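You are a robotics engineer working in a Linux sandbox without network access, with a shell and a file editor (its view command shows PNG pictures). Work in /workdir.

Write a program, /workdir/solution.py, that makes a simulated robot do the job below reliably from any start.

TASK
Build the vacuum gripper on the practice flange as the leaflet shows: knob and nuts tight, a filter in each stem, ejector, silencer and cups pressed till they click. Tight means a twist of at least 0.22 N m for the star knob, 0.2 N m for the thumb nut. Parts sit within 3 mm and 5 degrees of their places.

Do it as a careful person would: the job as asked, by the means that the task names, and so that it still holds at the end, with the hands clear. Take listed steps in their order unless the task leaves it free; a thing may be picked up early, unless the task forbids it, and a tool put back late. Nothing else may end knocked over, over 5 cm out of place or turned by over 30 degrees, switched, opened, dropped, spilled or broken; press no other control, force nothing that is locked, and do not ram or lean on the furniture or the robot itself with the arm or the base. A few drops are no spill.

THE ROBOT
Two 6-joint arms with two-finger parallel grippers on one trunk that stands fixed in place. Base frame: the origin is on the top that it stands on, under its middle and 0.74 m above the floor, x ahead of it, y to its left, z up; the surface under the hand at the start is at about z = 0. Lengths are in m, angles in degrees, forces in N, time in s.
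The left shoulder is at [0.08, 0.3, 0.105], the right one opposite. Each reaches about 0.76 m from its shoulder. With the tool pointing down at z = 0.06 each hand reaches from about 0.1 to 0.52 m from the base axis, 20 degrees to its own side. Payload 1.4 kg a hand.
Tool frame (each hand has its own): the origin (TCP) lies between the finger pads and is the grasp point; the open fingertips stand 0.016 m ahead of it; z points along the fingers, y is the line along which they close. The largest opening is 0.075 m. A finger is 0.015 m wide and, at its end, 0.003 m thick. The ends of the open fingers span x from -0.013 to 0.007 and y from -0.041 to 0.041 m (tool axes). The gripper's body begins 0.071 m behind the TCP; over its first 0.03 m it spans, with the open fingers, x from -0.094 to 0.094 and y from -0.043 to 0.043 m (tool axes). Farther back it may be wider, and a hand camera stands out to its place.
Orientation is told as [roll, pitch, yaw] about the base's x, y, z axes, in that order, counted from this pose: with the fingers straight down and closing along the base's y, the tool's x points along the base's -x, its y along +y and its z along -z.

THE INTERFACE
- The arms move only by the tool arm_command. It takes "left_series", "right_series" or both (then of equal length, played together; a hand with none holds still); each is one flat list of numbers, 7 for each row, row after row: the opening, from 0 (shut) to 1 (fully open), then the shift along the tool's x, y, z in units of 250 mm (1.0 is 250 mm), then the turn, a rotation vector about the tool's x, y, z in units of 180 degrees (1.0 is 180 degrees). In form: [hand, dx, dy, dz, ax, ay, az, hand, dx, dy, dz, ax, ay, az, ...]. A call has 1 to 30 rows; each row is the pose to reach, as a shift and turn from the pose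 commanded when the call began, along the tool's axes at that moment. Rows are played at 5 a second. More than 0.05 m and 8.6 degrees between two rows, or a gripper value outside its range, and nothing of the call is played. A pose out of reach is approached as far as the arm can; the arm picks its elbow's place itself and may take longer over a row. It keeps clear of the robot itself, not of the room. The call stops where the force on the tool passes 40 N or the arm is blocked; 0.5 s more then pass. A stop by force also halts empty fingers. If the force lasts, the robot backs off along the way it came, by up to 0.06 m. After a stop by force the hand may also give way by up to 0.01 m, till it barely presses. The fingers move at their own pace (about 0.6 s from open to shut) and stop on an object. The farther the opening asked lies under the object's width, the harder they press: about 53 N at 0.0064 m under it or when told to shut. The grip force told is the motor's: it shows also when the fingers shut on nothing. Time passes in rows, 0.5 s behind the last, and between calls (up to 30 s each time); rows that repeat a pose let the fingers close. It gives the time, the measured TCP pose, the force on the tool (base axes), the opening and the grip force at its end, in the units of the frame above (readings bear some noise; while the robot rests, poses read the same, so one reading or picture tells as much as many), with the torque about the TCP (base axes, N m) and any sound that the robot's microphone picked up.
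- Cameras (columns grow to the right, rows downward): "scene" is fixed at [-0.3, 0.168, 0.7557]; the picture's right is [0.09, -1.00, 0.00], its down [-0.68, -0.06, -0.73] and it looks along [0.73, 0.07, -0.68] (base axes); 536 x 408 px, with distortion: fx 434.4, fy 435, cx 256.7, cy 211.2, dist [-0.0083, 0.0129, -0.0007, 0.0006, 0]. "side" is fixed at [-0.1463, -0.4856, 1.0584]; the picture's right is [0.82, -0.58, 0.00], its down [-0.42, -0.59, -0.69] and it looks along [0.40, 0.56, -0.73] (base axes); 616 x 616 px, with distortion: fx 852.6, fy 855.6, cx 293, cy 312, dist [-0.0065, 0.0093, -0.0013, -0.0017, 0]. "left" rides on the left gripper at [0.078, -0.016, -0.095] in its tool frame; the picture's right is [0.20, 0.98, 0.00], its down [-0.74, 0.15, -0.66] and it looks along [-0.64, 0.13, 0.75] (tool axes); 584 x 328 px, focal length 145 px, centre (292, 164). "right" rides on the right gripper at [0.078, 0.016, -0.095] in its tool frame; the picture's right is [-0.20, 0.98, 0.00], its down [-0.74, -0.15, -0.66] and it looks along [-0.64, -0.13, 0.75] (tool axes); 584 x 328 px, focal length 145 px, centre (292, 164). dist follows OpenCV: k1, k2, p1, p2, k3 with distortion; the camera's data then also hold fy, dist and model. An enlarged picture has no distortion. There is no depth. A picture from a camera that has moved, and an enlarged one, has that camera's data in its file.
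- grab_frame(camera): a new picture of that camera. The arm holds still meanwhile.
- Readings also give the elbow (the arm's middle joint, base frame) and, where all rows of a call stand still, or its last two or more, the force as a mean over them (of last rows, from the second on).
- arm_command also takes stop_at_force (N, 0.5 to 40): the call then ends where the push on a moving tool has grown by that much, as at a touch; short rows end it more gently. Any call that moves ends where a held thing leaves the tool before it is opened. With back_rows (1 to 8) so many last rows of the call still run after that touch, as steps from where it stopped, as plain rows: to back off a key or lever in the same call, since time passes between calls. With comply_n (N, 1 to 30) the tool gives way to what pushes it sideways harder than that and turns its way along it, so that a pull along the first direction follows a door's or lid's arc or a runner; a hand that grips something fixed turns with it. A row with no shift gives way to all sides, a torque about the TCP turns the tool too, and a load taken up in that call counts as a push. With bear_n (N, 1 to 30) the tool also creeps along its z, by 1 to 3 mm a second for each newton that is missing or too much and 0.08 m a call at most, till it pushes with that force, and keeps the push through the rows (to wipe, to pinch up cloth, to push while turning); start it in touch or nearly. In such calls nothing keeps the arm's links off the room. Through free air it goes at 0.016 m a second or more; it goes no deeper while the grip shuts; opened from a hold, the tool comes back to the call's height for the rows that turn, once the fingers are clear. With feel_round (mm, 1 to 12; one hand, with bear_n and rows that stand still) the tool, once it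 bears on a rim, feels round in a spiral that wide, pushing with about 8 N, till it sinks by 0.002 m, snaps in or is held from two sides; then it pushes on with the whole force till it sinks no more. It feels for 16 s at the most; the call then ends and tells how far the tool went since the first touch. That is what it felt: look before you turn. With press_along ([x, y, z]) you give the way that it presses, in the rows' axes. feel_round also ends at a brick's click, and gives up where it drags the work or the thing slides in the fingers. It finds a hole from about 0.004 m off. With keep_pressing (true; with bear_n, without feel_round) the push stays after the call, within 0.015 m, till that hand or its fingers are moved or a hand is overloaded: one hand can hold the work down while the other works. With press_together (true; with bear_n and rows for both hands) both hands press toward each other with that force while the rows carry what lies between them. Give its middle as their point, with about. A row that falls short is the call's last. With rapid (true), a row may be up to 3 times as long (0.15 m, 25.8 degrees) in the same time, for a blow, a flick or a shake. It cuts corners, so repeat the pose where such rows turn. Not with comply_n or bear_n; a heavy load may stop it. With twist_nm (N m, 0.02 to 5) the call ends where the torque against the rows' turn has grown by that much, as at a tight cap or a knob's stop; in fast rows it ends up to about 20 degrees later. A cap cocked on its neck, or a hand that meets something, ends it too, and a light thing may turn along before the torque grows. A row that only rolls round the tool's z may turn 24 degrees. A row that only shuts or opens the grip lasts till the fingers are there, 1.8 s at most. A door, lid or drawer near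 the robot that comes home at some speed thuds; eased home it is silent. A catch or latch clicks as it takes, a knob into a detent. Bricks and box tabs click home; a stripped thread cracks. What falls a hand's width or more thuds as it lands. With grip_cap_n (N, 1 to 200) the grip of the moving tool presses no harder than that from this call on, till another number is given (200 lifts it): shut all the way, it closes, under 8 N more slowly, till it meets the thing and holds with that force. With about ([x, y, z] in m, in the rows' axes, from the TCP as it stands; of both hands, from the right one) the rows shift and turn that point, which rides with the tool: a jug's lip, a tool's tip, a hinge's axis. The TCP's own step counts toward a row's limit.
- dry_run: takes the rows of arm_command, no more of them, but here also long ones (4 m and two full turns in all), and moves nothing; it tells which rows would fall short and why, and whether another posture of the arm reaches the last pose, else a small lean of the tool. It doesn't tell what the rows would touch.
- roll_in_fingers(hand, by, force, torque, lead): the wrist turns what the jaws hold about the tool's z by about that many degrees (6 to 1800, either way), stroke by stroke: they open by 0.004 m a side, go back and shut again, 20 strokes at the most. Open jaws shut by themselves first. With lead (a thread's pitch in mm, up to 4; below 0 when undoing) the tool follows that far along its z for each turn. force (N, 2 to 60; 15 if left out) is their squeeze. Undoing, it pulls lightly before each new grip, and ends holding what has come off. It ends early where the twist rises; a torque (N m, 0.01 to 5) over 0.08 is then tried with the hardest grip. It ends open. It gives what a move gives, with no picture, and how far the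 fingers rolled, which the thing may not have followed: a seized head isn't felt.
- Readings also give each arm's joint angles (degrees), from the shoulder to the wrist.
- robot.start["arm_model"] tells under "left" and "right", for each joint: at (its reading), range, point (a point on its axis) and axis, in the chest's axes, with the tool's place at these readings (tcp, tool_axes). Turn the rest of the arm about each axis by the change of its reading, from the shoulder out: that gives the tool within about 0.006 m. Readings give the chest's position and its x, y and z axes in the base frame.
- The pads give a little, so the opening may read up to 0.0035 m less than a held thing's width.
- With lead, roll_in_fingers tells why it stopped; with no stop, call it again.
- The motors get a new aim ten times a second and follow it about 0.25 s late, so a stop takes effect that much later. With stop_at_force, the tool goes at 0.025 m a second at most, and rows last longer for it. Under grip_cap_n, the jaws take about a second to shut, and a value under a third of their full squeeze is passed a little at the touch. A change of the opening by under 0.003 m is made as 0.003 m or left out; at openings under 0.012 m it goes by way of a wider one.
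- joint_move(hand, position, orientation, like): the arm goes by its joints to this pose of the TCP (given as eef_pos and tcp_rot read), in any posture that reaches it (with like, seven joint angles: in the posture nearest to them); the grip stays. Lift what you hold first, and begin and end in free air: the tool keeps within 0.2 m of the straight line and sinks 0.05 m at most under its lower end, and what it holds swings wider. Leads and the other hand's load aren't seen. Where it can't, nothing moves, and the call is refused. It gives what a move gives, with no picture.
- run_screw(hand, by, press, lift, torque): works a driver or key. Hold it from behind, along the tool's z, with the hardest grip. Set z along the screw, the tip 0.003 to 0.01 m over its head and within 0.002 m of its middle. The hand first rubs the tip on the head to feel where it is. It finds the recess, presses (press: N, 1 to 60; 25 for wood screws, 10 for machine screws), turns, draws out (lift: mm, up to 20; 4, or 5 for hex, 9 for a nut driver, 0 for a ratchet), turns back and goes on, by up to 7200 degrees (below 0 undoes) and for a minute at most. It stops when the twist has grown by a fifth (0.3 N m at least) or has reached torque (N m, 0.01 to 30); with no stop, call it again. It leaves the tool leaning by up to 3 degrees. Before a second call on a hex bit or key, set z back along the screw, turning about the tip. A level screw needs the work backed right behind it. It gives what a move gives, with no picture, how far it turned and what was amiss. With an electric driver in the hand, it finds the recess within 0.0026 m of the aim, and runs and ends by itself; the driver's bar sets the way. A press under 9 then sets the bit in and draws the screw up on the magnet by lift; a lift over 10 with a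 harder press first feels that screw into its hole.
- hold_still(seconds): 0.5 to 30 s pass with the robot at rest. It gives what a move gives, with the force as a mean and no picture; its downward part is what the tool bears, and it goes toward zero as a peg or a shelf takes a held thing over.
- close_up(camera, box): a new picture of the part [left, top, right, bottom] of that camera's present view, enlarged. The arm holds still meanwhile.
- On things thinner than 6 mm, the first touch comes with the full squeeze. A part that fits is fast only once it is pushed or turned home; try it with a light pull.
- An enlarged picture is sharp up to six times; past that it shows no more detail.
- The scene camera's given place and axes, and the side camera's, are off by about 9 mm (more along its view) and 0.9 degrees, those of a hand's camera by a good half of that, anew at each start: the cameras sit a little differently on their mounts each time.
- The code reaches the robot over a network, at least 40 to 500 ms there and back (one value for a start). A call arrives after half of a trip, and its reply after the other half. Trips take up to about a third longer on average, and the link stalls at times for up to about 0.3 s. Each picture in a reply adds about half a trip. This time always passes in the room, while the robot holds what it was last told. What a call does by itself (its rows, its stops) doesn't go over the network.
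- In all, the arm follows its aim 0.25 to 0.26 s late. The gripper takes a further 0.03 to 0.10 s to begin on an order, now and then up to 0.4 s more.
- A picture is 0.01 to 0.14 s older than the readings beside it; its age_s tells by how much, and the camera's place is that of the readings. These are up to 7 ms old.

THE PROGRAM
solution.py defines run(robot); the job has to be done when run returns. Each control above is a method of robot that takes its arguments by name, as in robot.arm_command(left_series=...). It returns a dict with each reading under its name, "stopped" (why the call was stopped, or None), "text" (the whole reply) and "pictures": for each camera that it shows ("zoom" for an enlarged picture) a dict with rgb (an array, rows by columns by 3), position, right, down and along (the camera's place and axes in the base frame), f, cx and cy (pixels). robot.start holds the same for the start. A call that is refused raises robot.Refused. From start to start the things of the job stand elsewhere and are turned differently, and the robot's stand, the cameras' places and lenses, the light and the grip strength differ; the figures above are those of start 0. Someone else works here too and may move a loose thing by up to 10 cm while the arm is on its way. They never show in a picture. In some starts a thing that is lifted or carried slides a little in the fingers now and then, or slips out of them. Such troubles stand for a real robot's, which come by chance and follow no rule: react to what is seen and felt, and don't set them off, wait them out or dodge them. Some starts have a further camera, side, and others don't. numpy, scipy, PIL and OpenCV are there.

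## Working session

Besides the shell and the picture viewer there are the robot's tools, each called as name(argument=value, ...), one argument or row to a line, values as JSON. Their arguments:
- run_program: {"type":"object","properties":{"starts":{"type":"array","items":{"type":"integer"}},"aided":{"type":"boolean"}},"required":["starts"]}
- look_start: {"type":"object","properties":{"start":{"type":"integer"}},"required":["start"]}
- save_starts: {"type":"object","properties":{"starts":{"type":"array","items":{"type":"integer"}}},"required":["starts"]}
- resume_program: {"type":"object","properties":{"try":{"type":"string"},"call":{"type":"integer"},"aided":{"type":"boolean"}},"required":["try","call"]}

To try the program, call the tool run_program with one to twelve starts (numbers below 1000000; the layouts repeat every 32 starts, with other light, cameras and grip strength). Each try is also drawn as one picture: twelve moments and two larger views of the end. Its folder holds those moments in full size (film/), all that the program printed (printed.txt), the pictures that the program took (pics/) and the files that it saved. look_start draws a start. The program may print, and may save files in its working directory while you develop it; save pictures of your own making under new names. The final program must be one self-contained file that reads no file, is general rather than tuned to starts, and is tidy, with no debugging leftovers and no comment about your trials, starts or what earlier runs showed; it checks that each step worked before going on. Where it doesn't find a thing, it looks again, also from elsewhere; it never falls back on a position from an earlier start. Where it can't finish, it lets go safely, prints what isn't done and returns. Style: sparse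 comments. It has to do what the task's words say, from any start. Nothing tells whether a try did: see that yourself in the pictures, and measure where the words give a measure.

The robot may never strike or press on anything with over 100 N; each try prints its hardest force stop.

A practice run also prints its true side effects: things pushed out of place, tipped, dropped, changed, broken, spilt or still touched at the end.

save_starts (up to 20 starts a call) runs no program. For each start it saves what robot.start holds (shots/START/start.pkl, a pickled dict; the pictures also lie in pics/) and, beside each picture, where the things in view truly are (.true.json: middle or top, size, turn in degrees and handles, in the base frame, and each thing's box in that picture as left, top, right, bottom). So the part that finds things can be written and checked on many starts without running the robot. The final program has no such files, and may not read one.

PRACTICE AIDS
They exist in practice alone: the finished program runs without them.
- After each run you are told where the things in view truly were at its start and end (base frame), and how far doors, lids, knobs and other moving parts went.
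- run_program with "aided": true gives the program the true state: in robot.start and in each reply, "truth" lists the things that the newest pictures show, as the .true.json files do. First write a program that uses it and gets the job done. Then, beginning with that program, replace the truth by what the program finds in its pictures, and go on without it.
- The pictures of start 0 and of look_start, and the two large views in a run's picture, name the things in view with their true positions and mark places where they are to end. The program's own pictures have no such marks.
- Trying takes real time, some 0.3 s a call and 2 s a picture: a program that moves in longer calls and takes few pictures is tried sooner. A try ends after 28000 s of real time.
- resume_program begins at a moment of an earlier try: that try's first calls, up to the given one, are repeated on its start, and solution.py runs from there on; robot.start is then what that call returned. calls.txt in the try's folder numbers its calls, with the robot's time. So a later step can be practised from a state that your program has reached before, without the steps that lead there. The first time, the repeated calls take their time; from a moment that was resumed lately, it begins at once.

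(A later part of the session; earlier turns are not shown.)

```bash
cd /workdir && cat src/kin.py src/shapes.py
```

```text
import collections
import contextlib
import itertools
import math

import cv2
import numpy as np
from scipy.spatial.transform import Rotation

DOWN = np.diag([-1.0, 1.0, -1.0])
UP = np.array([0.0, 0.0, 1.0])


class Trouble(Exception):
    pass


# ---------------------------------------------------------------- poses and the arm's geometry

def rot(v):
    return cv2.Rodrigues(np.array(v, float))[0]


def rotvec(R):
    return Rotation.from_matrix(R).as_rotvec()


def rx(a):
    c, s = math.cos(a), math.sin(a)
    return np.array([[1, 0, 0], [0, c, -s], [0, s, c]])


def ry(a):
    c, s = math.cos(a), math.sin(a)
    return np.array([[c, 0, s], [0, 1, 0], [-s, 0, c]])


def rz(a):
    c, s = math.cos(a), math.sin(a)
    return np.array([[c, -s, 0], [s, c, 0], [0, 0, 1]])


def pose(p=(0, 0, 0), R=None):
    T = np.eye(4)
    T[:3, 3] = p
    if R is not None:
        T[:3, :3] = R
    return T


def inv(T):
    return pose(-T[:3, :3].T @ T[:3, 3], T[:3, :3].T)


def apply(T, P):
    return np.asarray(P, float) @ T[:3, :3].T + T[:3, 3]


def unit(v):
    return np.asarray(v, float) / np.linalg.norm(v)


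def wrap(a):
    return (a + math.pi) % (2 * math.pi) - math.pi


def rpy_to_R(rpy):
    return Rotation.from_euler('xyz', rpy, degrees=True).as_matrix() @ DOWN


def yaw_of(T):
    return math.atan2(T[1, 0], T[0, 0])


def lean_of(T):
    return math.acos(max(-1.0, min(1.0, T[2, 2])))


def toppled(T):
    return lean_of(T) > 0.25


def raised(T, height):
    return pose(T[:3, 3] + height * UP, T[:3, :3])


def nudged(T, x, pivot=None):
    """A pose shifted by x[:3] and turned by x[3:] about the pivot, both in base axes."""
    pivot = T[:3, 3] if pivot is None else pivot
    R = rot(x[3:6])
    return pose(pivot + x[:3] + R @ (T[:3, 3] - pivot), R @ T[:3, :3])


def gap(A, B):
    return np.r_[B[:3, 3] - A[:3, 3], rotvec(B[:3, :3] @ A[:3, :3].T)]


def between(A, B, share):
    return nudged(A, share * gap(A, B))


def tool_axes(heading, tilt):
    """Fingers closing level, leaning by tilt from straight down toward the heading."""
    return rz(heading) @ ry(-tilt) @ DOWN


# Joint vector: turn, shoulder, elbow, wrist pitch, wrist yaw, roll; radians, the same sense on both arms.
SIDE = {'left': 1, 'right': -1}
UPPER, FORE, FORE_BEND = 0.264, 0.25224, math.atan2(0.06, 0.245)
WRIST, HAND, CRANK = 0.074, 0.1663, 0.044
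LOW = np.radians([-148, -88, 16, -88, -88, -118])
HIGH = np.radians([148, 118, 175, 88, 88, 118])


def foot(hand):
    return np.array([0.06, 0.3 * SIDE[hand], 0.105])


def camera_place(hand):
    return np.array([0.078, -0.016 * SIDE[hand], -0.095])


def joints_of(hand, angles):
    a, s = np.radians(angles), SIDE[hand]
    return np.array([-s * a[0], a[1], a[3], a[4], s * (a[5] - math.pi / 2), s * a[6]])


def chain(hand, q):
    """Points on the six joint axes, the axes, and the tool's pose."""
    R1 = rz(q[0])
    shoulder = foot(hand) + 0.02 * R1[:, 0]
    elbow = shoulder + UPPER * (R1 @ ry(q[1]))[:, 2]
    wrist = elbow + FORE * (R1 @ ry(q[1] + q[2] - FORE_BEND))[:, 2]
    R4 = R1 @ ry(q[1] + q[2] + q[3])
    cross = wrist + WRIST * R4[:, 2]
    R5 = R4 @ rx(-q[4])
    R6 = R5 @ rz(-q[5])
    T = pose(cross + R6 @ [CRANK, 0, HAND], R6)
    points = np.array([foot(hand), shoulder, elbow, wrist, cross, cross])
    axes = np.array([UP, R1[:, 1], R1[:, 1], R1[:, 1], -R4[:, 0], -R5[:, 2]])
    return points, axes, T


def forward(hand, q):
    return chain(hand, q)[2]


def inverse(hand, T):
    """Joint vector for a tool pose (limits unchecked), or None if it lies too far."""
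    R = T[:3, :3]
    c = T[:3, 3] - R @ [CRANK, 0, HAND] - foot(hand)
    q0 = math.atan2(c[1], c[0])
    L = rz(-q0) @ R
    q4 = math.asin(max(-1.0, min(1.0, L[1, 2])))
    pitch = math.atan2(L[0, 2], L[2, 2]) % (2 * math.pi)
    E = (ry(pitch) @ rx(-q4)).T @ L
    q5 = -math.atan2(E[1, 0], E[0, 0])
    r = math.hypot(c[0], c[1]) - 0.02 - WRIST * math.sin(pitch)
    h = c[2] - WRIST * math.cos(pitch)
    cos = (r * r + h * h - UPPER ** 2 - FORE ** 2) / (2 * UPPER * FORE)
    if abs(cos) > 1:
        return None
    bend = math.acos(cos)
    q1 = math.atan2(r, h) - math.atan2(FORE * math.sin(bend), UPPER + FORE * math.cos(bend))
    q2 = bend + FORE_BEND
    return np.array([q0, q1, q2, pitch - q1 - q2, q4, q5])


# ---------------------------------------------------------------- shapes of the parts (mm in, metres kept)

MM = 0.001
STEP = 1.6 * MM


def circle(x, y, z, r, step=STEP):
    a = np.linspace(0, 2 * math.pi, max(20, int(2 * math.pi * r / step)), endpoint=False)
    c, s = np.cos(a), np.sin(a)
    return np.stack([x + r * c, y + r * s, z + 0 * a], 1), np.stack([-s, c, 0 * a], 1)


def segment(a, b, step=STEP):
    a, b = np.asarray(a, float), np.asarray(b, float)
    n = max(1, int(np.linalg.norm(b - a) / step))
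    return a + np.outer((np.arange(n) + 0.5) / n, b - a), np.tile(unit(b - a), (n, 1))


def joined(curves):
    return tuple(np.concatenate(column) for column in zip(*curves))


class Round:
    """An upright turned piece, given as (radius, height) pairs from below."""

    def __init__(self, cue, profile, at=(0, 0)):
        self.cue = cue
        self.r, self.z = np.array(profile, float).T * MM
        self.x, self.y = np.array(at, float) * MM
        self.z0, self.z1 = self.z[0], self.z[-1]
        self.centre = np.array([self.x, self.y, (self.z0 + self.z1) / 2])
        self.corner = self.r.max()
        self.half = np.full(2, self.corner)
        self.size = math.hypot(self.corner, (self.z1 - self.z0) / 2)
        self.rims = [circle(self.x, self.y, z, r) for r, z in zip(self.r, self.z)]
        self.outline = joined(self.rims)

    def inside(self, P):
        return np.hypot(P[..., 0] - self.x, P[..., 1] - self.y) < np.interp(P[..., 2], self.z, self.r)

    def edges(self, eye):
        curves = list(self.rims)
        away, bearing = math.hypot(eye[0] - self.x, eye[1] - self.y), math.atan2(eye[1] - self.y, eye[0] - self.x)
        for r0, z0, r1, z1 in zip(self.r, self.z, self.r[1:], self.z[1:]):
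            reach = r0 + (r1 - r0) * (eye[2] - z0) / (z1 - z0)
            if z1 - z0 > 2.5 * MM and abs(reach) < away:
                for sign in (-1, 1):
                    a = bearing + sign * math.acos(reach / away)
                    c, s = math.cos(a), math.sin(a)
                    curves.append(segment([self.x + r0 * c, self.y + r0 * s, z0], [self.x + r1 * c, self.y + r1 * s, z1]))
        return joined(curves)


class Slab:
    """A level plate with rounded corners."""

    def __init__(self, cue, length, width, z0, z1, corner=0.0, at=(0, 0), step=2.5):
        self.cue = cue
        self.half = np.array([length, width]) * MM / 2
        self.z0, self.z1, self.corner = z0 * MM, z1 * MM, corner * MM
        self.centre = np.array([*at, (z0 + z1) / 2]) * MM
        self.size = math.hypot(*self.half, (self.z1 - self.z0) / 2)
        (a, b), (c, d) = self.half, self.half - self.corner
        curves = []
        for z in (self.z0, self.z1):
            for s in (-1, 1):
                curves += [segment([-c, s * b, z], [c, s * b, z], step * MM), segment([s * a, -d, z], [s * a, d, z], step * MM)]
            if corner > 2:
                P, T = circle(0, 0, z, self.corner)
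                curves.append((P + np.sign(P) * [c, d, 0], T))
        P, T = joined(curves)
        self.outline = P + [*self.centre[:2], 0], T

    def inside(self, P):
        d = np.maximum(np.abs(P[..., :2] - self.centre[:2]) - self.half + self.corner, 0)
        return np.hypot(d[..., 0], d[..., 1]) <= self.corner

    def edges(self, eye):
        return self.outline


class Wedge:
    """A piece of oblong section, given as rows (z, x0, x1, y0, y1)."""

    def __init__(self, cue, rows):
        self.cue = cue
        self.z, *self.sides = np.array(rows, float).T * MM
        self.z0, self.z1 = self.z[0], self.z[-1]
        x0, x1, y0, y1 = self.sides
        ribs = np.array([np.stack([x, y, self.z], 1) for x, y in ((x0, y0), (x1, y0), (x1, y1), (x0, y1))])
        self.centre = (ribs.min((0, 1)) + ribs.max((0, 1))) / 2
        self.size = np.linalg.norm(ribs - self.centre, axis=2).max()
        self.outline = joined([segment(a, b, MM) for rib in ribs for a, b in zip(rib, rib[1:])]
                              + [segment(ribs[k - 1, -1], ribs[k, -1], 0.3 * MM) for k in range(4)])

    def inside(self, P):
        x0, x1, y0, y1 = (np.interp(P[..., 2], self.z, side) for side in self.sides)
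        return (P[..., 0] > x0) & (P[..., 0] < x1) & (P[..., 1] > y0) & (P[..., 1] < y1)

    def edges(self, eye):
        return self.outline


class Shape:
    """Solid pieces, and marks: level circles (cue of their inside, x, y, z, radius), which face down at z = 0 and else up."""

    def __init__(self, solids, marks=()):
        self.solids = solids
        self.bottom, self.top = min(s.z0 for s in solids), max(s.z1 for s in solids)
        self.points = np.vstack([s.outline[0][::5] for s in solids])
        self.radius = np.hypot(self.points[:, 0], self.points[:, 1]).max()
        self.marks = []
        for cue, *place in marks:
            x, y, z, r = np.array(place, float) * MM
            P, T = circle(x, y, z, r)
            self.marks.append((cue, P, T, np.cross(T, UP)))


CORNERS = [(i, j) for i in (-1, 1) for j in (-1, 1)]
STEM_AT, STUD_AT, PORT_AT = (87, 50), 87, 45
FLANGE_TOP, FRAME_THICK, COLLAR, KEEPER_THICK, TRAY_TOP, REST_TOP = 42, 16, 4, 8, 14, 12

FINGER = [(-68, -94, 6.5, 2.5, 25), (-50, -94, 6.5, 2.5, 23), (-38, -58.5, 6.5, 2.1, 16.2), (-17.6, -35.5, 6.5, 0.75, 7.5),
          (12, -7.4, 6.5, -0.1, 2.05), (13, -6.4, 5.5, -0.1, 1.9)]


def finger(sign):
    rows = [(z, x0, x1, *sorted((sign * y0, sign * y1))) for z, x0, x1, y0, y1 in FINGER]
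    return Shape([Wedge(None, rows[:3]), Wedge('dark', rows[2:4]), Wedge('dark', rows[3:])])


# Each part's origin is the middle of the face that it rests on once built in.
SHAPES = {
    'finger+': finger(1), 'finger-': finger(-1),
    'palm': Shape([Slab(None, 106, 92, -89, -61, 0, (-44, 0)), Round(None, [(29, -165), (29, -89)], (-44, 0))]),
    'flange': Shape(
        [Slab('dark', 129.4, 99.5, 0, 7.8), Round('light', [(34, 7.8), (34, 20.6), (28, 31)]),
         Round('any', [(31.5, 34.3), (31.5, 42)]), Round('any', [(4, 42), (4, 71.4), (3.2, 72.2)]),
         Round('any', [(3, 42), (3, 52), (1.5, 54)], (0, -16))],
        [('light', 54.2 * i, 39.2 * j, 10.2, 4.4) for i, j in CORNERS] + [('any', 0, 0, 42, 31.5)]),
    'frame': Shape(
        [Slab('blue', 150, 48, 0, 16)] + [Slab('blue', 34, 136, 0, 16, 8, (s * STUD_AT, 0)) for s in (-1, 1)]
        + [Round('any', [(3, 16), (3, 39.2), (2.3, 40)], (s * STUD_AT, 0)) for s in (-1, 1)],
        [('hole', i * STEM_AT[0], j * STEM_AT[1], 16, 8.2) for i, j in CORNERS]
        + [('yellow', -PORT_AT, 0, 16.1, 13), ('blue', -PORT_AT, 0, 16.1, 6.2), ('red', PORT_AT, 0, 16.1, 15),
           ('blue', PORT_AT, 0, 16.1, 8.2), ('hole', 0, 0, 16, 4.3), ('hole', 0, -16, 16, 3.3)]),
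    'keeper': Shape([Slab('dark', 33.8, 135.7, 0, 8, 6)], [('any', 0, s * STEM_AT[1], 8, 11.4) for s in (-1, 1)] + [('hole', 0, 0, 8, 3.3)]),
    'tray': Shape([Slab('wood', 240, 100, 0, 14, step=4)]),
    'plinth': Shape([Slab(None, 74, 204, 0, 12, step=10)]),
    'leaflet': Shape([Slab(None, 428, 305, -200, 0, step=50)]),
    'wall': Shape([Slab(None, 3000, 200, 0, 1200, step=200)]),
    'stem': Shape([Round('any', [(7, -10), (8, -9), (8, 0)]), Round('any', [(14, 0), (14, 4)]), Round('any', [(11, 4), (11, 38.8), (9.9, 40)])],
                  [('hole', 0, 0, 39.3, 6.35), ('any', 0, 0, 4, 14)]),
    'filter': Shape([Round('white', [(5, 0), (6, 1), (6, 23), (5, 24)])]),
    'silencer': Shape([Round('yellow', [(4.3, -10), (5, -9.2), (5, 0)]), Round('yellow', [(9, 0), (9, 29.8), (7, 32)])]),
    'ejector': Shape([Round('yellow', [(5.3, -10), (6, -9.2), (6, 0)]), Round('red', [(11, 0), (11, 29.3), (9, 31.5)]),
                      Round('dark', [(6.4, 31.5), (6.4, 36.8), (5.4, 37.8)])]),
    'knob': Shape([Round('dark', [(10, 0), (10, 6)]), Round('dark', [(17.1, 6), (17.1, 16)])], [('hole', 0, 0, z, 4.3) for z in (0, 16)]),
    'nut': Shape([Round('yellow', [(8.1, 0), (8.1, 6)]), Round('yellow', [(12.1, 6), (12.6, 7), (12.6, 15), (12.1, 16)])],
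                 [('hole', 0, 0, z, 3.3) for z in (0, 16)]),
    'cup': Shape([Round('green', [(14.9, 0), (14.9, 12), (19, 16.5), (20, 18.5), (19.8, 20.5), (13.5, 26.5), (21.5, 34.5), (21.5, 35)])]),
}
```

```bash
cd /workdir && cat src/vision.py src/world.py
```

```text
# ---------------------------------------------------------------- fitting shapes to pictures

# Weights on red, green and blue under which a thing reads higher than what lies around it; the colours come first,
# and the last two may read higher or lower.
CUES = {'blue': (-1, 0, 1), 'green': (-0.5, 1, -0.5), 'yellow': (0.5, 0.5, -1), 'wood': (1.2, 0, -1.2), 'red': (1, -1, 0),
        'dark': (-0.33, -0.33, -0.33), 'hole': (-0.4, -0.4, -0.6), 'light': (0.33, 0.33, 0.33), 'white': (0.2, 0.2, 0.8),
        'any': (0.33, 0.33, 0.33)}
CUE_NAMES = list(CUES)
DARK, WHITE, ANY = (CUE_NAMES.index(name) for name in ('dark', 'white', 'any'))


class Body:
    """A shape at a pose."""

    def __init__(self, kind, T):
        self.kind, self.T, self.shape = kind, T, SHAPES[kind]

    def pieces(self):
        return [apply(self.T, s.outline[0]) for s in self.shape.solids]

    def middle(self):
        return apply(self.T, (self.shape.bottom + self.shape.top) / 2 * UP)

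    def floor(self):
        return np.vstack(self.pieces())[:, 2].min()


def table_white(rgb):
    px = rgb.reshape(-1, 3)[::7].astype(float)
    level = px.mean(1)
    px = px[(np.ptp(px, axis=1) < 0.25 * level) & (level > 0.55 * np.percentile(level, 90))]
    return np.median(px, axis=0)


class View:
    def __init__(self, picture, white=None):
        self.rgb = picture['rgb']
        self.h, self.w = self.rgb.shape[:2]
        self.f = np.array([picture['f'], picture.get('fy') or picture['f']], float)
        self.c = np.array([picture['cx'], picture['cy']], float) - 0.5
        dist = picture.get('dist')
        if dist is not None and np.any(dist):
            K = np.array([[self.f[0], 0, self.c[0]], [0, self.f[1], self.c[1]], [0, 0, 1]])
            self.rgb = cv2.undistort(self.rgb, K, np.array(dist, float))
        u, _, v = np.linalg.svd(np.array([picture['right'], picture['down'], picture['along']], float).T)
        self.T = pose(picture['position'], u @ v)
        self.white = table_white(self.rgb) if white is None else white
        self.image = (self.rgb / self.white).astype(np.float32)
        self.blocked = np.zeros((self.h, self.w), bool)
        self.slopes = {}

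    def pixels(self, C):
        return C[..., :2] / np.maximum(C[..., 2:], 1e-3) * self.f + self.c

    def project(self, P):
        return self.pixels(apply(inv(self.T), P))

    def rays(self, uv):
        d = (np.asarray(uv, float) - self.c) / self.f
        return np.concatenate([d, np.ones_like(d[..., :1])], -1) @ self.T[:3, :3].T

    def on_level(self, uv, z):
        d = self.rays(uv)
        return self.T[:3, 3] + d * ((z - self.T[2, 3]) / np.minimum(d[..., 2:], -1e-3))

    def free(self, uv, margin=2):
        u, v = uv[..., 0], uv[..., 1]
        ok = (u > margin) & (v > margin) & (u < self.w - 1 - margin) & (v < self.h - 1 - margin)
        return ok & ~self.blocked[np.clip(v, 0, self.h - 1).astype(int), np.clip(u, 0, self.w - 1).astype(int)]

    def outlines(self, groups):
        """A mask of the convex outlines of groups of points."""
        mask, back = np.zeros((self.h, self.w), np.uint8), inv(self.T)
        for points in groups:
            C = apply(back, points)
            C = C[C[:, 2] > 0.02]
            if len(C) > 2:
                cv2.fillConvexPoly(mask, cv2.convexHull(np.clip(self.pixels(C), -3e4, 3e4).round().astype(np.int32)), 1)
        return mask > 0

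    def slope(self, cue, blur):
        """Gradient of a cue, scaled so that a sharp step reads as its height."""
        if (cue, blur) not in self.slopes:
            g = cv2.GaussianBlur(self.image @ np.float32(CUES[CUE_NAMES[cue]]), (0, 0), blur)
            k = 2.5 * math.hypot(blur, 1.0) / 8
            self.slopes[cue, blur] = np.dstack([cv2.Sobel(g, -1, 1, 0), cv2.Sobel(g, -1, 0, 1)]) * k
        return self.slopes[cue, blur]

    def falls(self, uv, normal, cues, blur):
        """How much each sample's cue falls along its normal; uv is samples by trials by 2."""
        out = np.zeros(uv.shape[:2], np.float32)
        for cue in np.unique(cues):
            pick = cues == cue
            g = cv2.remap(self.slope(cue, blur), uv[pick].astype(np.float32), None, cv2.INTER_LINEAR)
            n = normal[pick][:, None, :].astype(np.float32)
            along = -(g[..., 0] * n[..., 0] + g[..., 1] * n[..., 1])
            across = np.abs(g[..., 0] * n[..., 1] - g[..., 1] * n[..., 0])
            out[pick] = np.maximum((np.abs(along) if cue >= WHITE else along) - 0.7 * across, 0)
        return out


def first_hits(things, eye, dirs):
    """For rays eye + t * dirs: t of the first solid met, and a number for its thing and cue."""
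    depth, owner = np.full(len(dirs), np.inf), np.full(len(dirs), -1)
    steps = np.linspace(0.002, 0.998, 24)
    for k, thing in enumerate(things):
        back = inv(thing.T)
        e, D = apply(back, eye), dirs @ back[:3, :3].T
        dd = (D * D).sum(1)
        for solid in thing.shape.solids:
            mid = D @ (solid.centre - e) / dd
            half = solid.size ** 2 - ((e + D * mid[:, None] - solid.centre) ** 2).sum(1)
            near = np.flatnonzero((half > 0) & (mid > 0))
            if not len(near):
                continue
            d, half, mid = D[near], np.sqrt(half[near] / dd[near]), mid[near]
            dz = np.where(np.abs(d[:, 2]) < 1e-6, 1e-6, d[:, 2])
            ta, tb = (solid.z0 - e[2]) / dz, (solid.z1 - e[2]) / dz
            lo, hi = np.maximum(np.minimum(ta, tb), mid - half), np.minimum(np.maximum(ta, tb), mid + half)
            t = lo[:, None] + (hi - lo)[:, None] * steps
            t = np.where(solid.inside(e + d[:, None] * t[..., None]) & (hi > lo)[:, None], t, np.inf).min(1)
            nearer = t < depth[near]
            depth[near[nearer]] = t[nearer]
            owner[near[nearer]] = 16 * k + (CUE_NAMES.index(solid.cue) if solid.cue else 15)
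    return depth, owner


def visible_edges(view, thing, scene, most=500):
    """The thing's edges that the view shows: points in its own frame, outward normals in the picture, cues."""
    things = [thing] + [t for t in scene if t is not thing]
    eye, to_camera = view.T[:3, 3], inv(view.T) @ thing.T
    own_eye = apply(inv(thing.T), eye)
    parts = [(s.cue, *s.edges(own_eye), None) for s in thing.shape.solids if s.cue] + thing.shape.marks
    P, T = joined([p[1:3] for p in parts])
    cues = np.concatenate([np.full(len(p[1]), CUE_NAMES.index(p[0])) for p in parts])
    out = np.concatenate([np.zeros_like(p[1]) if p[3] is None else p[3] for p in parts])
    C = apply(to_camera, P)
    uv = view.pixels(C)
    keep = (C[:, 2] > 0.02) & view.free(uv)
    P, T, cues, out, C, uv = (a[keep] for a in (P, T, cues, out, C, uv))
    if not len(P):
        return P, uv, cues
    along = view.pixels(apply(to_camera, P + 1e-4 * T)) - uv
    normal = along[:, ::-1] * [1, -1] / (np.linalg.norm(along, axis=1, keepdims=True) + 1e-9)
    side = normal * (0.45 * MM * view.f[0] / C[:, 2:])
    depth, owner = first_hits(things, eye, view.rays(np.concatenate([uv - side, uv + side])))
    depth, owner = depth.reshape(2, -1), owner.reshape(2, -1)
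    is_mark = out.any(1)
    mine = owner == cues
    grain = 5 * MM * C[:, 2] / np.linalg.norm(C, axis=1)
    behind = np.where(mine[0], depth[1], depth[0]) > C[:, 2] - 0.3 * grain
    front = np.where(mine[0], depth[0], depth[1]) > C[:, 2] - 2 * grain
    beyond = np.where(mine[0], owner[1], owner[0])
    beyond = np.where(beyond < 0, 15, beyond % 16)
    outline = (mine[0] != mine[1]) & behind & front & ((beyond != cues) | (cues == ANY))
    keep = np.where(is_mark, (depth.min(0) > C[:, 2] - 0.5 * grain) & ((own_eye[2] > P[:, 2]) == (P[:, 2] > 0)), outline)
    outward = ((view.pixels(apply(to_camera, P + 1e-4 * out)) - uv) * normal).sum(1) > 0
    borrow = ~is_mark & np.isin(cues, (DARK, WHITE)) & (beyond < DARK)
    normal = normal * np.where(np.where(is_mark, outward, mine[0]) != borrow, 1, -1)[:, None]
    cues = np.where(borrow, beyond, cues)
    keep = np.flatnonzero(keep)
    if len(keep) > most:
        keep = keep[np.linspace(0, len(keep) - 1, most).astype(int)]
    return P[keep], normal[keep], cues[keep]


def pixel_motion(view, P):
    """Pixels of world points and their change with the points' places."""
    C = apply(inv(view.T), P)
    A = np.zeros((len(P), 2, 3))
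    A[:, 0, 0], A[:, 1, 1] = view.f[0] / C[:, 2], view.f[1] / C[:, 2]
    A[:, :, 2] = -view.f * C[:, :2] / C[:, 2:] ** 2
    return view.pixels(C), A @ view.T[:3, :3].T


def twist_motion(A, arms):
    return np.concatenate([A, np.cross(arms[:, None, :], A)], 2)


def strength(fall):
    fall = np.maximum(fall - 0.02, 0)
    return fall / (fall + 0.08)


def search(view, uv, normal, cues, J, trials=1500):
    """The change x (unit normal prior) whose pixel shifts J x put the most samples on edges."""
    rng = np.random.default_rng(0)
    if len(uv) > 260:
        pick = np.linspace(0, len(uv) - 1, 260).astype(int)
        uv, normal, cues, J = uv[pick], normal[pick], cues[pick], J[pick]
    _, gain, axes = np.linalg.svd(J.reshape(-1, J.shape[2]) / math.sqrt(len(J)), full_matrices=False)
    X = rng.normal(size=(trials, len(gain))) * np.where(np.arange(len(gain)) < 2, 1.3, 0.8) @ axes
    X[0] = 0
    blur = min([b for b in (1, 1.5, 2, 3, 4, 6) if b > gain[0] / 8] + [8])
    while True:
        moved = uv[:, None] + np.moveaxis(J @ X.T, 2, 1)
        score = strength(view.falls(moved, normal, cues, blur)).mean(0) - 0.004 * (X * X).sum(1)
        best = X[np.argsort(-score)[:12]]
        if blur == 1 and len(X) < trials:
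            return best[0]
        scatter = np.minimum(1.0 * blur / np.maximum(gain, 1e-6), 0.5)
        X = np.repeat(best, 40, 0) + (rng.normal(size=(480, len(gain))) * scatter) @ axes
        X[::40] = best
        blur = max([b for b in (1.5, 2, 3, 4, 6) if b < 0.7 * blur] + [1])


def settle(view, uv, normal, cues, J, x, pulls):
    """Robust least squares from the change x on: the new x, its covariance, and which samples lie on edges."""
    offsets = np.arange(-5, 5.01, 0.5)
    fall = view.falls(uv[:, None] + normal[:, None] * offsets[:, None], normal, cues, 1)
    a, b, c = fall[:, :-2], fall[:, 1:-1], fall[:, 2:]
    peak = np.where((b >= a) & (b > c) & (b > 0.35 * fall.max(1, keepdims=True)), strength(b), 0)
    where = offsets[1:-1] + 0.25 * (a - c) / np.minimum(a - 2 * b + c, -1e-6)
    N = (normal[:, :, None] * J).sum(1)
    share = min(1.0, 60 / len(uv))
    step = np.zeros(len(x))
    rows = np.arange(len(uv))
    for width in (2.5, 2.0, 1.5, 1.2, 1.0, 1.0):
        like = peak / (1 + ((where - (N @ step)[:, None]) / width) ** 2) ** 2
        k = like.argmax(1)
        weight, target = like[rows, k] * pulls, np.where(like[rows, k] > 0, where[rows, k], 0)
        H = N.T @ (N * (weight * share / 0.5 ** 2)[:, None]) + np.eye(len(x))
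        step = np.linalg.solve(H, N.T @ (weight * share / 0.5 ** 2 * target) - x)
    found = (peak[rows, k] > 0.25) & (np.abs(target - N @ step) < 1.5)
    return x + step, np.linalg.inv(H), found


class Fit:
    """Moves bodies by spread @ x (six rows each: shift and turn; x is unit normal) till their edges meet the picture's.
    A body's support is the share of its visible edges that were found; bodies with little support don't pull."""

    def __init__(self, view, bodies, spread, others=(), wide=True):
        self.view, self.bodies, scene = view, bodies, list(bodies) + list(others)
        self.spreads = spread.reshape(len(bodies), 6, -1)
        self.starts = [b.T for b in bodies]
        self.x, self.cov = np.zeros(spread.shape[1]), np.eye(spread.shape[1])
        self.support, self.count = np.zeros(len(bodies)), np.zeros(len(bodies), int)
        pulls = np.ones(len(bodies))
        for turn in range(3):
            if turn < 2:
                self.edges = [visible_edges(view, b, scene) for b in bodies]
            uv, normal, cues, J, whose = self.samples()
            if len(uv) < 8:
                return
            if turn == 0 and wide:
                self.place(search(view, uv, normal, cues, J))
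                continue
            x, self.cov, self.found = settle(view, uv, normal, cues, J, self.x, pulls[whose])
            self.place(x)
            self.count = np.bincount(whose, minlength=len(bodies))
            self.support = np.bincount(whose, self.found, len(bodies)) / np.maximum(self.count, 1)
            pulls = self.support > 0.25

    def sound(self):
        pulls = self.support > 0.25
        found = self.support[pulls] @ self.count[pulls]
        return found >= max(20, 0.55 * self.count[pulls].sum(), 0.25 * self.count.sum())

    def place(self, x):
        self.x = x
        for body, start, spread in zip(self.bodies, self.starts, self.spreads):
            body.T = nudged(start, spread @ x)

    def samples(self):
        out = []
        for k, (body, spread, (P, normal, cues)) in enumerate(zip(self.bodies, self.spreads, self.edges)):
            P = apply(body.T, P)
            uv, A = pixel_motion(self.view, P)
            out.append((uv, normal, cues, twist_motion(A, P - body.T[:3, 3]) @ spread, np.full(len(P), k)))
        return joined(out)


def spread(xy=0.0, z=0.0, tilt=0.0, yaw=0.0):
    """Spread of a pose, from mm and degrees."""
    return np.diag([xy * MM, xy * MM, z * MM, *np.radians([tilt, tilt, yaw])])


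# ---------------------------------------------------------------- one Kalman filter over arms, cameras and things

class Node:
    """A pose, local to a parent's; its six error terms are a shift and a turn in the parent's axes."""
    size = 6

    def __init__(self, local, parent=None):
        self.local, self.parent = local, parent

    @property
    def T(self):
        return self.local if self.parent is None else self.parent.T @ self.local

    @property
    def p(self):
        return self.T[:3, 3]

    def motion(self, n, at):
        """Shift (of the point at) and turn of this node for each term of the state."""
        J = np.zeros((6, n)) if self.parent is None else self.parent.motion(n, at)
        R = np.eye(3) if self.parent is None else self.parent.T[:3, :3]
        J[:, self.terms] = np.hstack([np.vstack([R, 0 * R]), turns(R.T, at - self.p)])
        return J

    def correct(self, x):
        self.local = nudged(self.local, x)


def turns(axes, arms):
    return np.hstack([np.cross(axes, arms), axes]).T


class Thing(Node):
    def __init__(self, kind, local, parent=None):
        super().__init__(local, parent)
        self.kind, self.shape = kind, SHAPES[kind]

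    def body(self):
        return Body(self.kind, self.T)


class Camera(Node):
    def __init__(self, name, picture, parent=None):
        self.name, self.lens = name, View(picture)
        self.mount = self.lens.T
        if parent:
            self.mount = pose(camera_place(name), parent.read[:3, :3].T @ self.lens.T[:3, :3])
            self.offset = self.lens.T[:3, 3] - apply(parent.read, camera_place(name))
        super().__init__(self.mount, parent)

    def reading(self, view):
        """The tool's reading when a hand's picture was taken; the two differ by an offset in base axes."""
        T = view.T @ inv(self.mount)
        self.offset += 0.3 * np.clip(T[:3, 3] - self.parent.read[:3, 3] - self.offset, -0.0005, 0.0005)
        return pose(T[:3, 3] - self.offset, T[:3, :3])

    def box(self, points, most):
        """The part of the picture that holds the points, enlarged so many times at most."""
        lens = self.lens
        size = np.array([lens.w, lens.h])
        uv = np.clip(lens.pixels(apply(inv(self.T), points)), 0, size)
        extent = size * np.clip((np.ptp(uv, axis=0) / size).max(), 1 / most, 1)
        corner = np.clip((uv.min(0) + uv.max(0) - extent) / 2, 0, size - extent)
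        return [int(round(v)) for v in (*corner, *(corner + extent))]


MID = np.radians([0, 45, 80, 45, 0, 0])
STRAIGHTEST = math.radians(22)
MASSES = np.array([[0, 0, 0, 0], [1, 0.8, 0.4, 0.7], [0, 1.4, 0.7, 1.2], [0, 0, 2.4, 4.2], [0, 0, 0, 10], [0, 0, 0, 0]])
WOBBLE = np.diag(spread(0.9, 0.8, 0.2, 0.2))


class Tool(Node):
    """The true tool pose. Terms: a shift that the joints make up, the base's lean, the joints' offsets,
    gains and sags, and a wobble that fades as the arm moves."""
    size = 30
    prior = np.concatenate([np.diag(spread(3.5, 3.5, 0.8, 0.6)), np.radians([1.0, 1.0, 1.2, 2.5, 1.8, 2]), np.full(6, 0.004),
                            np.radians([0, 0.7, 0.7, 0.7, 0.5, 0]), WOBBLE])

    def __init__(self, hand, read, q):
        super().__init__(None)
        self.hand, self.values = hand, np.zeros(self.size)
        self.set_reading(read, q)

    def first_spread(self):
        """Whatever the joints' errors, the tool starts within millimetres of its reading."""
        S = np.diag(self.prior)
        S[:3, 3:24] -= self.own_motion(self.p)[:3, 3:24] * self.prior[3:24]
        return S

    def joint_terms(self, q):
        points, axes, T = chain(self.hand, q)
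        J = turns(axes, T[:3, 3] - points)
        shift = np.linalg.solve(J.T @ J + 0.011 ** 2 * np.eye(6), J.T[:, :3])
        arms = MASSES @ np.vstack([points[2:5], apply(T, [-CRANK, 0, -0.1])]) - MASSES.sum(1)[:, None] * points
        sag = arms[:, 0] * axes[:, 1] - arms[:, 1] * axes[:, 0]
        return np.hstack([shift, np.zeros((6, 3)), np.eye(6), np.diag(q - MID), np.diag(sag)])

    def true_joints(self, q):
        return q + self.joint_terms(q) @ self.values[:24]

    def model(self, q):
        T = forward(self.hand, self.true_joints(q))
        return nudged(nudged(T, np.r_[0, 0, 0, self.values[3:6]], foot(self.hand)), self.values[24:])

    def set_reading(self, read, q):
        self.read, self.q = read, q
        self.local = self.model(q) @ inv(forward(self.hand, q)) @ read

    def joints_for(self, T):
        """The joint readings at which the tool truly has this pose, or None."""
        goal = inverse(self.hand, nudged(nudged(T, -self.values[24:]), np.r_[0, 0, 0, -self.values[3:6]], foot(self.hand)))
        if goal is None or goal[2] < STRAIGHTEST:
            return None
        q = goal + max(0, 0.8 - goal[2]) * np.array([0, -0.5, 1, -0.5, 0, 0])
        for turn in range(24):
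            miss = goal - self.true_joints(q)
            q = q + (miss if turn < 5 else miss / 2)
            if np.abs(miss).max() < 3e-4:
                return q
        return None

    def own_motion(self, at):
        points, axes, _ = chain(self.hand, self.true_joints(self.q))
        J = turns(axes, at - points) @ self.joint_terms(self.q)
        J[:, 3:6] = turns(np.eye(3), at - foot(self.hand))
        return np.hstack([J, np.eye(6)[:, :3], turns(np.eye(3), at - self.p)])

    def motion(self, n, at):
        J = np.zeros((6, n))
        J[:, self.terms] = self.own_motion(at)
        return J

    def correct(self, x):
        self.values = self.values + x
        self.set_reading(self.read, self.q)


class Belief:
    def __init__(self):
        self.nodes, self.P = [], np.zeros((0, 0))

    def add(self, node, spread):
        n = len(self.P)
        node.terms = slice(n, n + node.size)
        self.nodes.append(node)
        self.P = np.pad(self.P, (0, node.size))
        self.loosen(node, spread)
        return node

    def loosen(self, node, spread):
        self.P[node.terms, node.terms] += spread @ spread.T

    def remove(self, node):
        keep = np.r_[:node.terms.start, node.terms.stop:len(self.P)]
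        self.P, self.nodes = self.P[np.ix_(keep, keep)], [n for n in self.nodes if n is not node]
        for later in self.nodes:
            if later.terms.start > node.terms.start:
                later.terms = slice(later.terms.start - node.size, later.terms.stop - node.size)

    def sighted(self, node, camera, oblong):
        """A new node on the table was placed by a camera's picture, so it shares that camera's errors."""
        J, sight = camera.motion(len(self.P), node.p), node.p - camera.p
        A = np.eye(len(self.P))
        A[node.terms] += np.vstack([J[:3] - np.outer(sight / sight[2], J[2]), 0 * J[:2], oblong * J[5]])
        self.P = A @ self.P @ A.T

    def attach(self, node, parent, local, spread):
        node.parent, node.local = parent, local
        self.P[node.terms], self.P[:, node.terms] = 0, 0
        self.loosen(node, spread)

    def moved(self, tool, read, q):
        way = np.abs(q - tool.q) @ [0.45, 0.45, 0.35, 0.2, 0.15, 0.08]
        keep = math.exp(-way / 0.25 - 0.03 * min(1.0, way / 0.002))
        wobble = slice(tool.terms.stop - 6, tool.terms.stop)
        self.P[wobble] *= keep
        self.P[:, wobble] *= keep
        self.P[wobble, wobble] += np.diag((1 - keep ** 2) * WOBBLE ** 2)
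        tool.values[-6:] *= keep
        tool.set_reading(read, q)

    def relative(self, node, other):
        n = len(self.P)
        return node.motion(n, node.p) - other.motion(n, node.p)

    def doubt(self, node, other):
        """How far, at one sigma, a node's place may be off as seen from another."""
        J = self.relative(node, other)[:3]
        return math.sqrt(np.linalg.eigvalsh(J @ self.P @ J.T)[-1])

    def fit(self, view, things, others, wide):
        """Fits things to a view within the present doubt; the result can then be accepted."""
        camera = view.camera
        view.T = camera.T
        J = np.vstack([self.relative(t, camera) for t in things])
        C = J @ self.P @ J.T
        for k, thing in enumerate(things):
            sight = np.r_[thing.p - camera.p, 0, 0, 0]
            floor = spread(0.08, 0.08, 0.1, 0.05)
            C[6 * k:6 * k + 6, 6 * k:6 * k + 6] += floor @ floor + np.outer(sight, sight) * 0.002 ** 2
        root = np.linalg.cholesky(C)
        fit = Fit(view, [t.body() for t in things], root, others, wide)
        fit.gain = np.linalg.solve(root, J @ self.P).T
        return fit

    def accept(self, fit):
        x = fit.gain @ fit.x
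        self.P = self.P - fit.gain @ (np.eye(len(fit.x)) - fit.cov) @ fit.gain.T
        for node in self.nodes:
            node.correct(x[node.terms])
```

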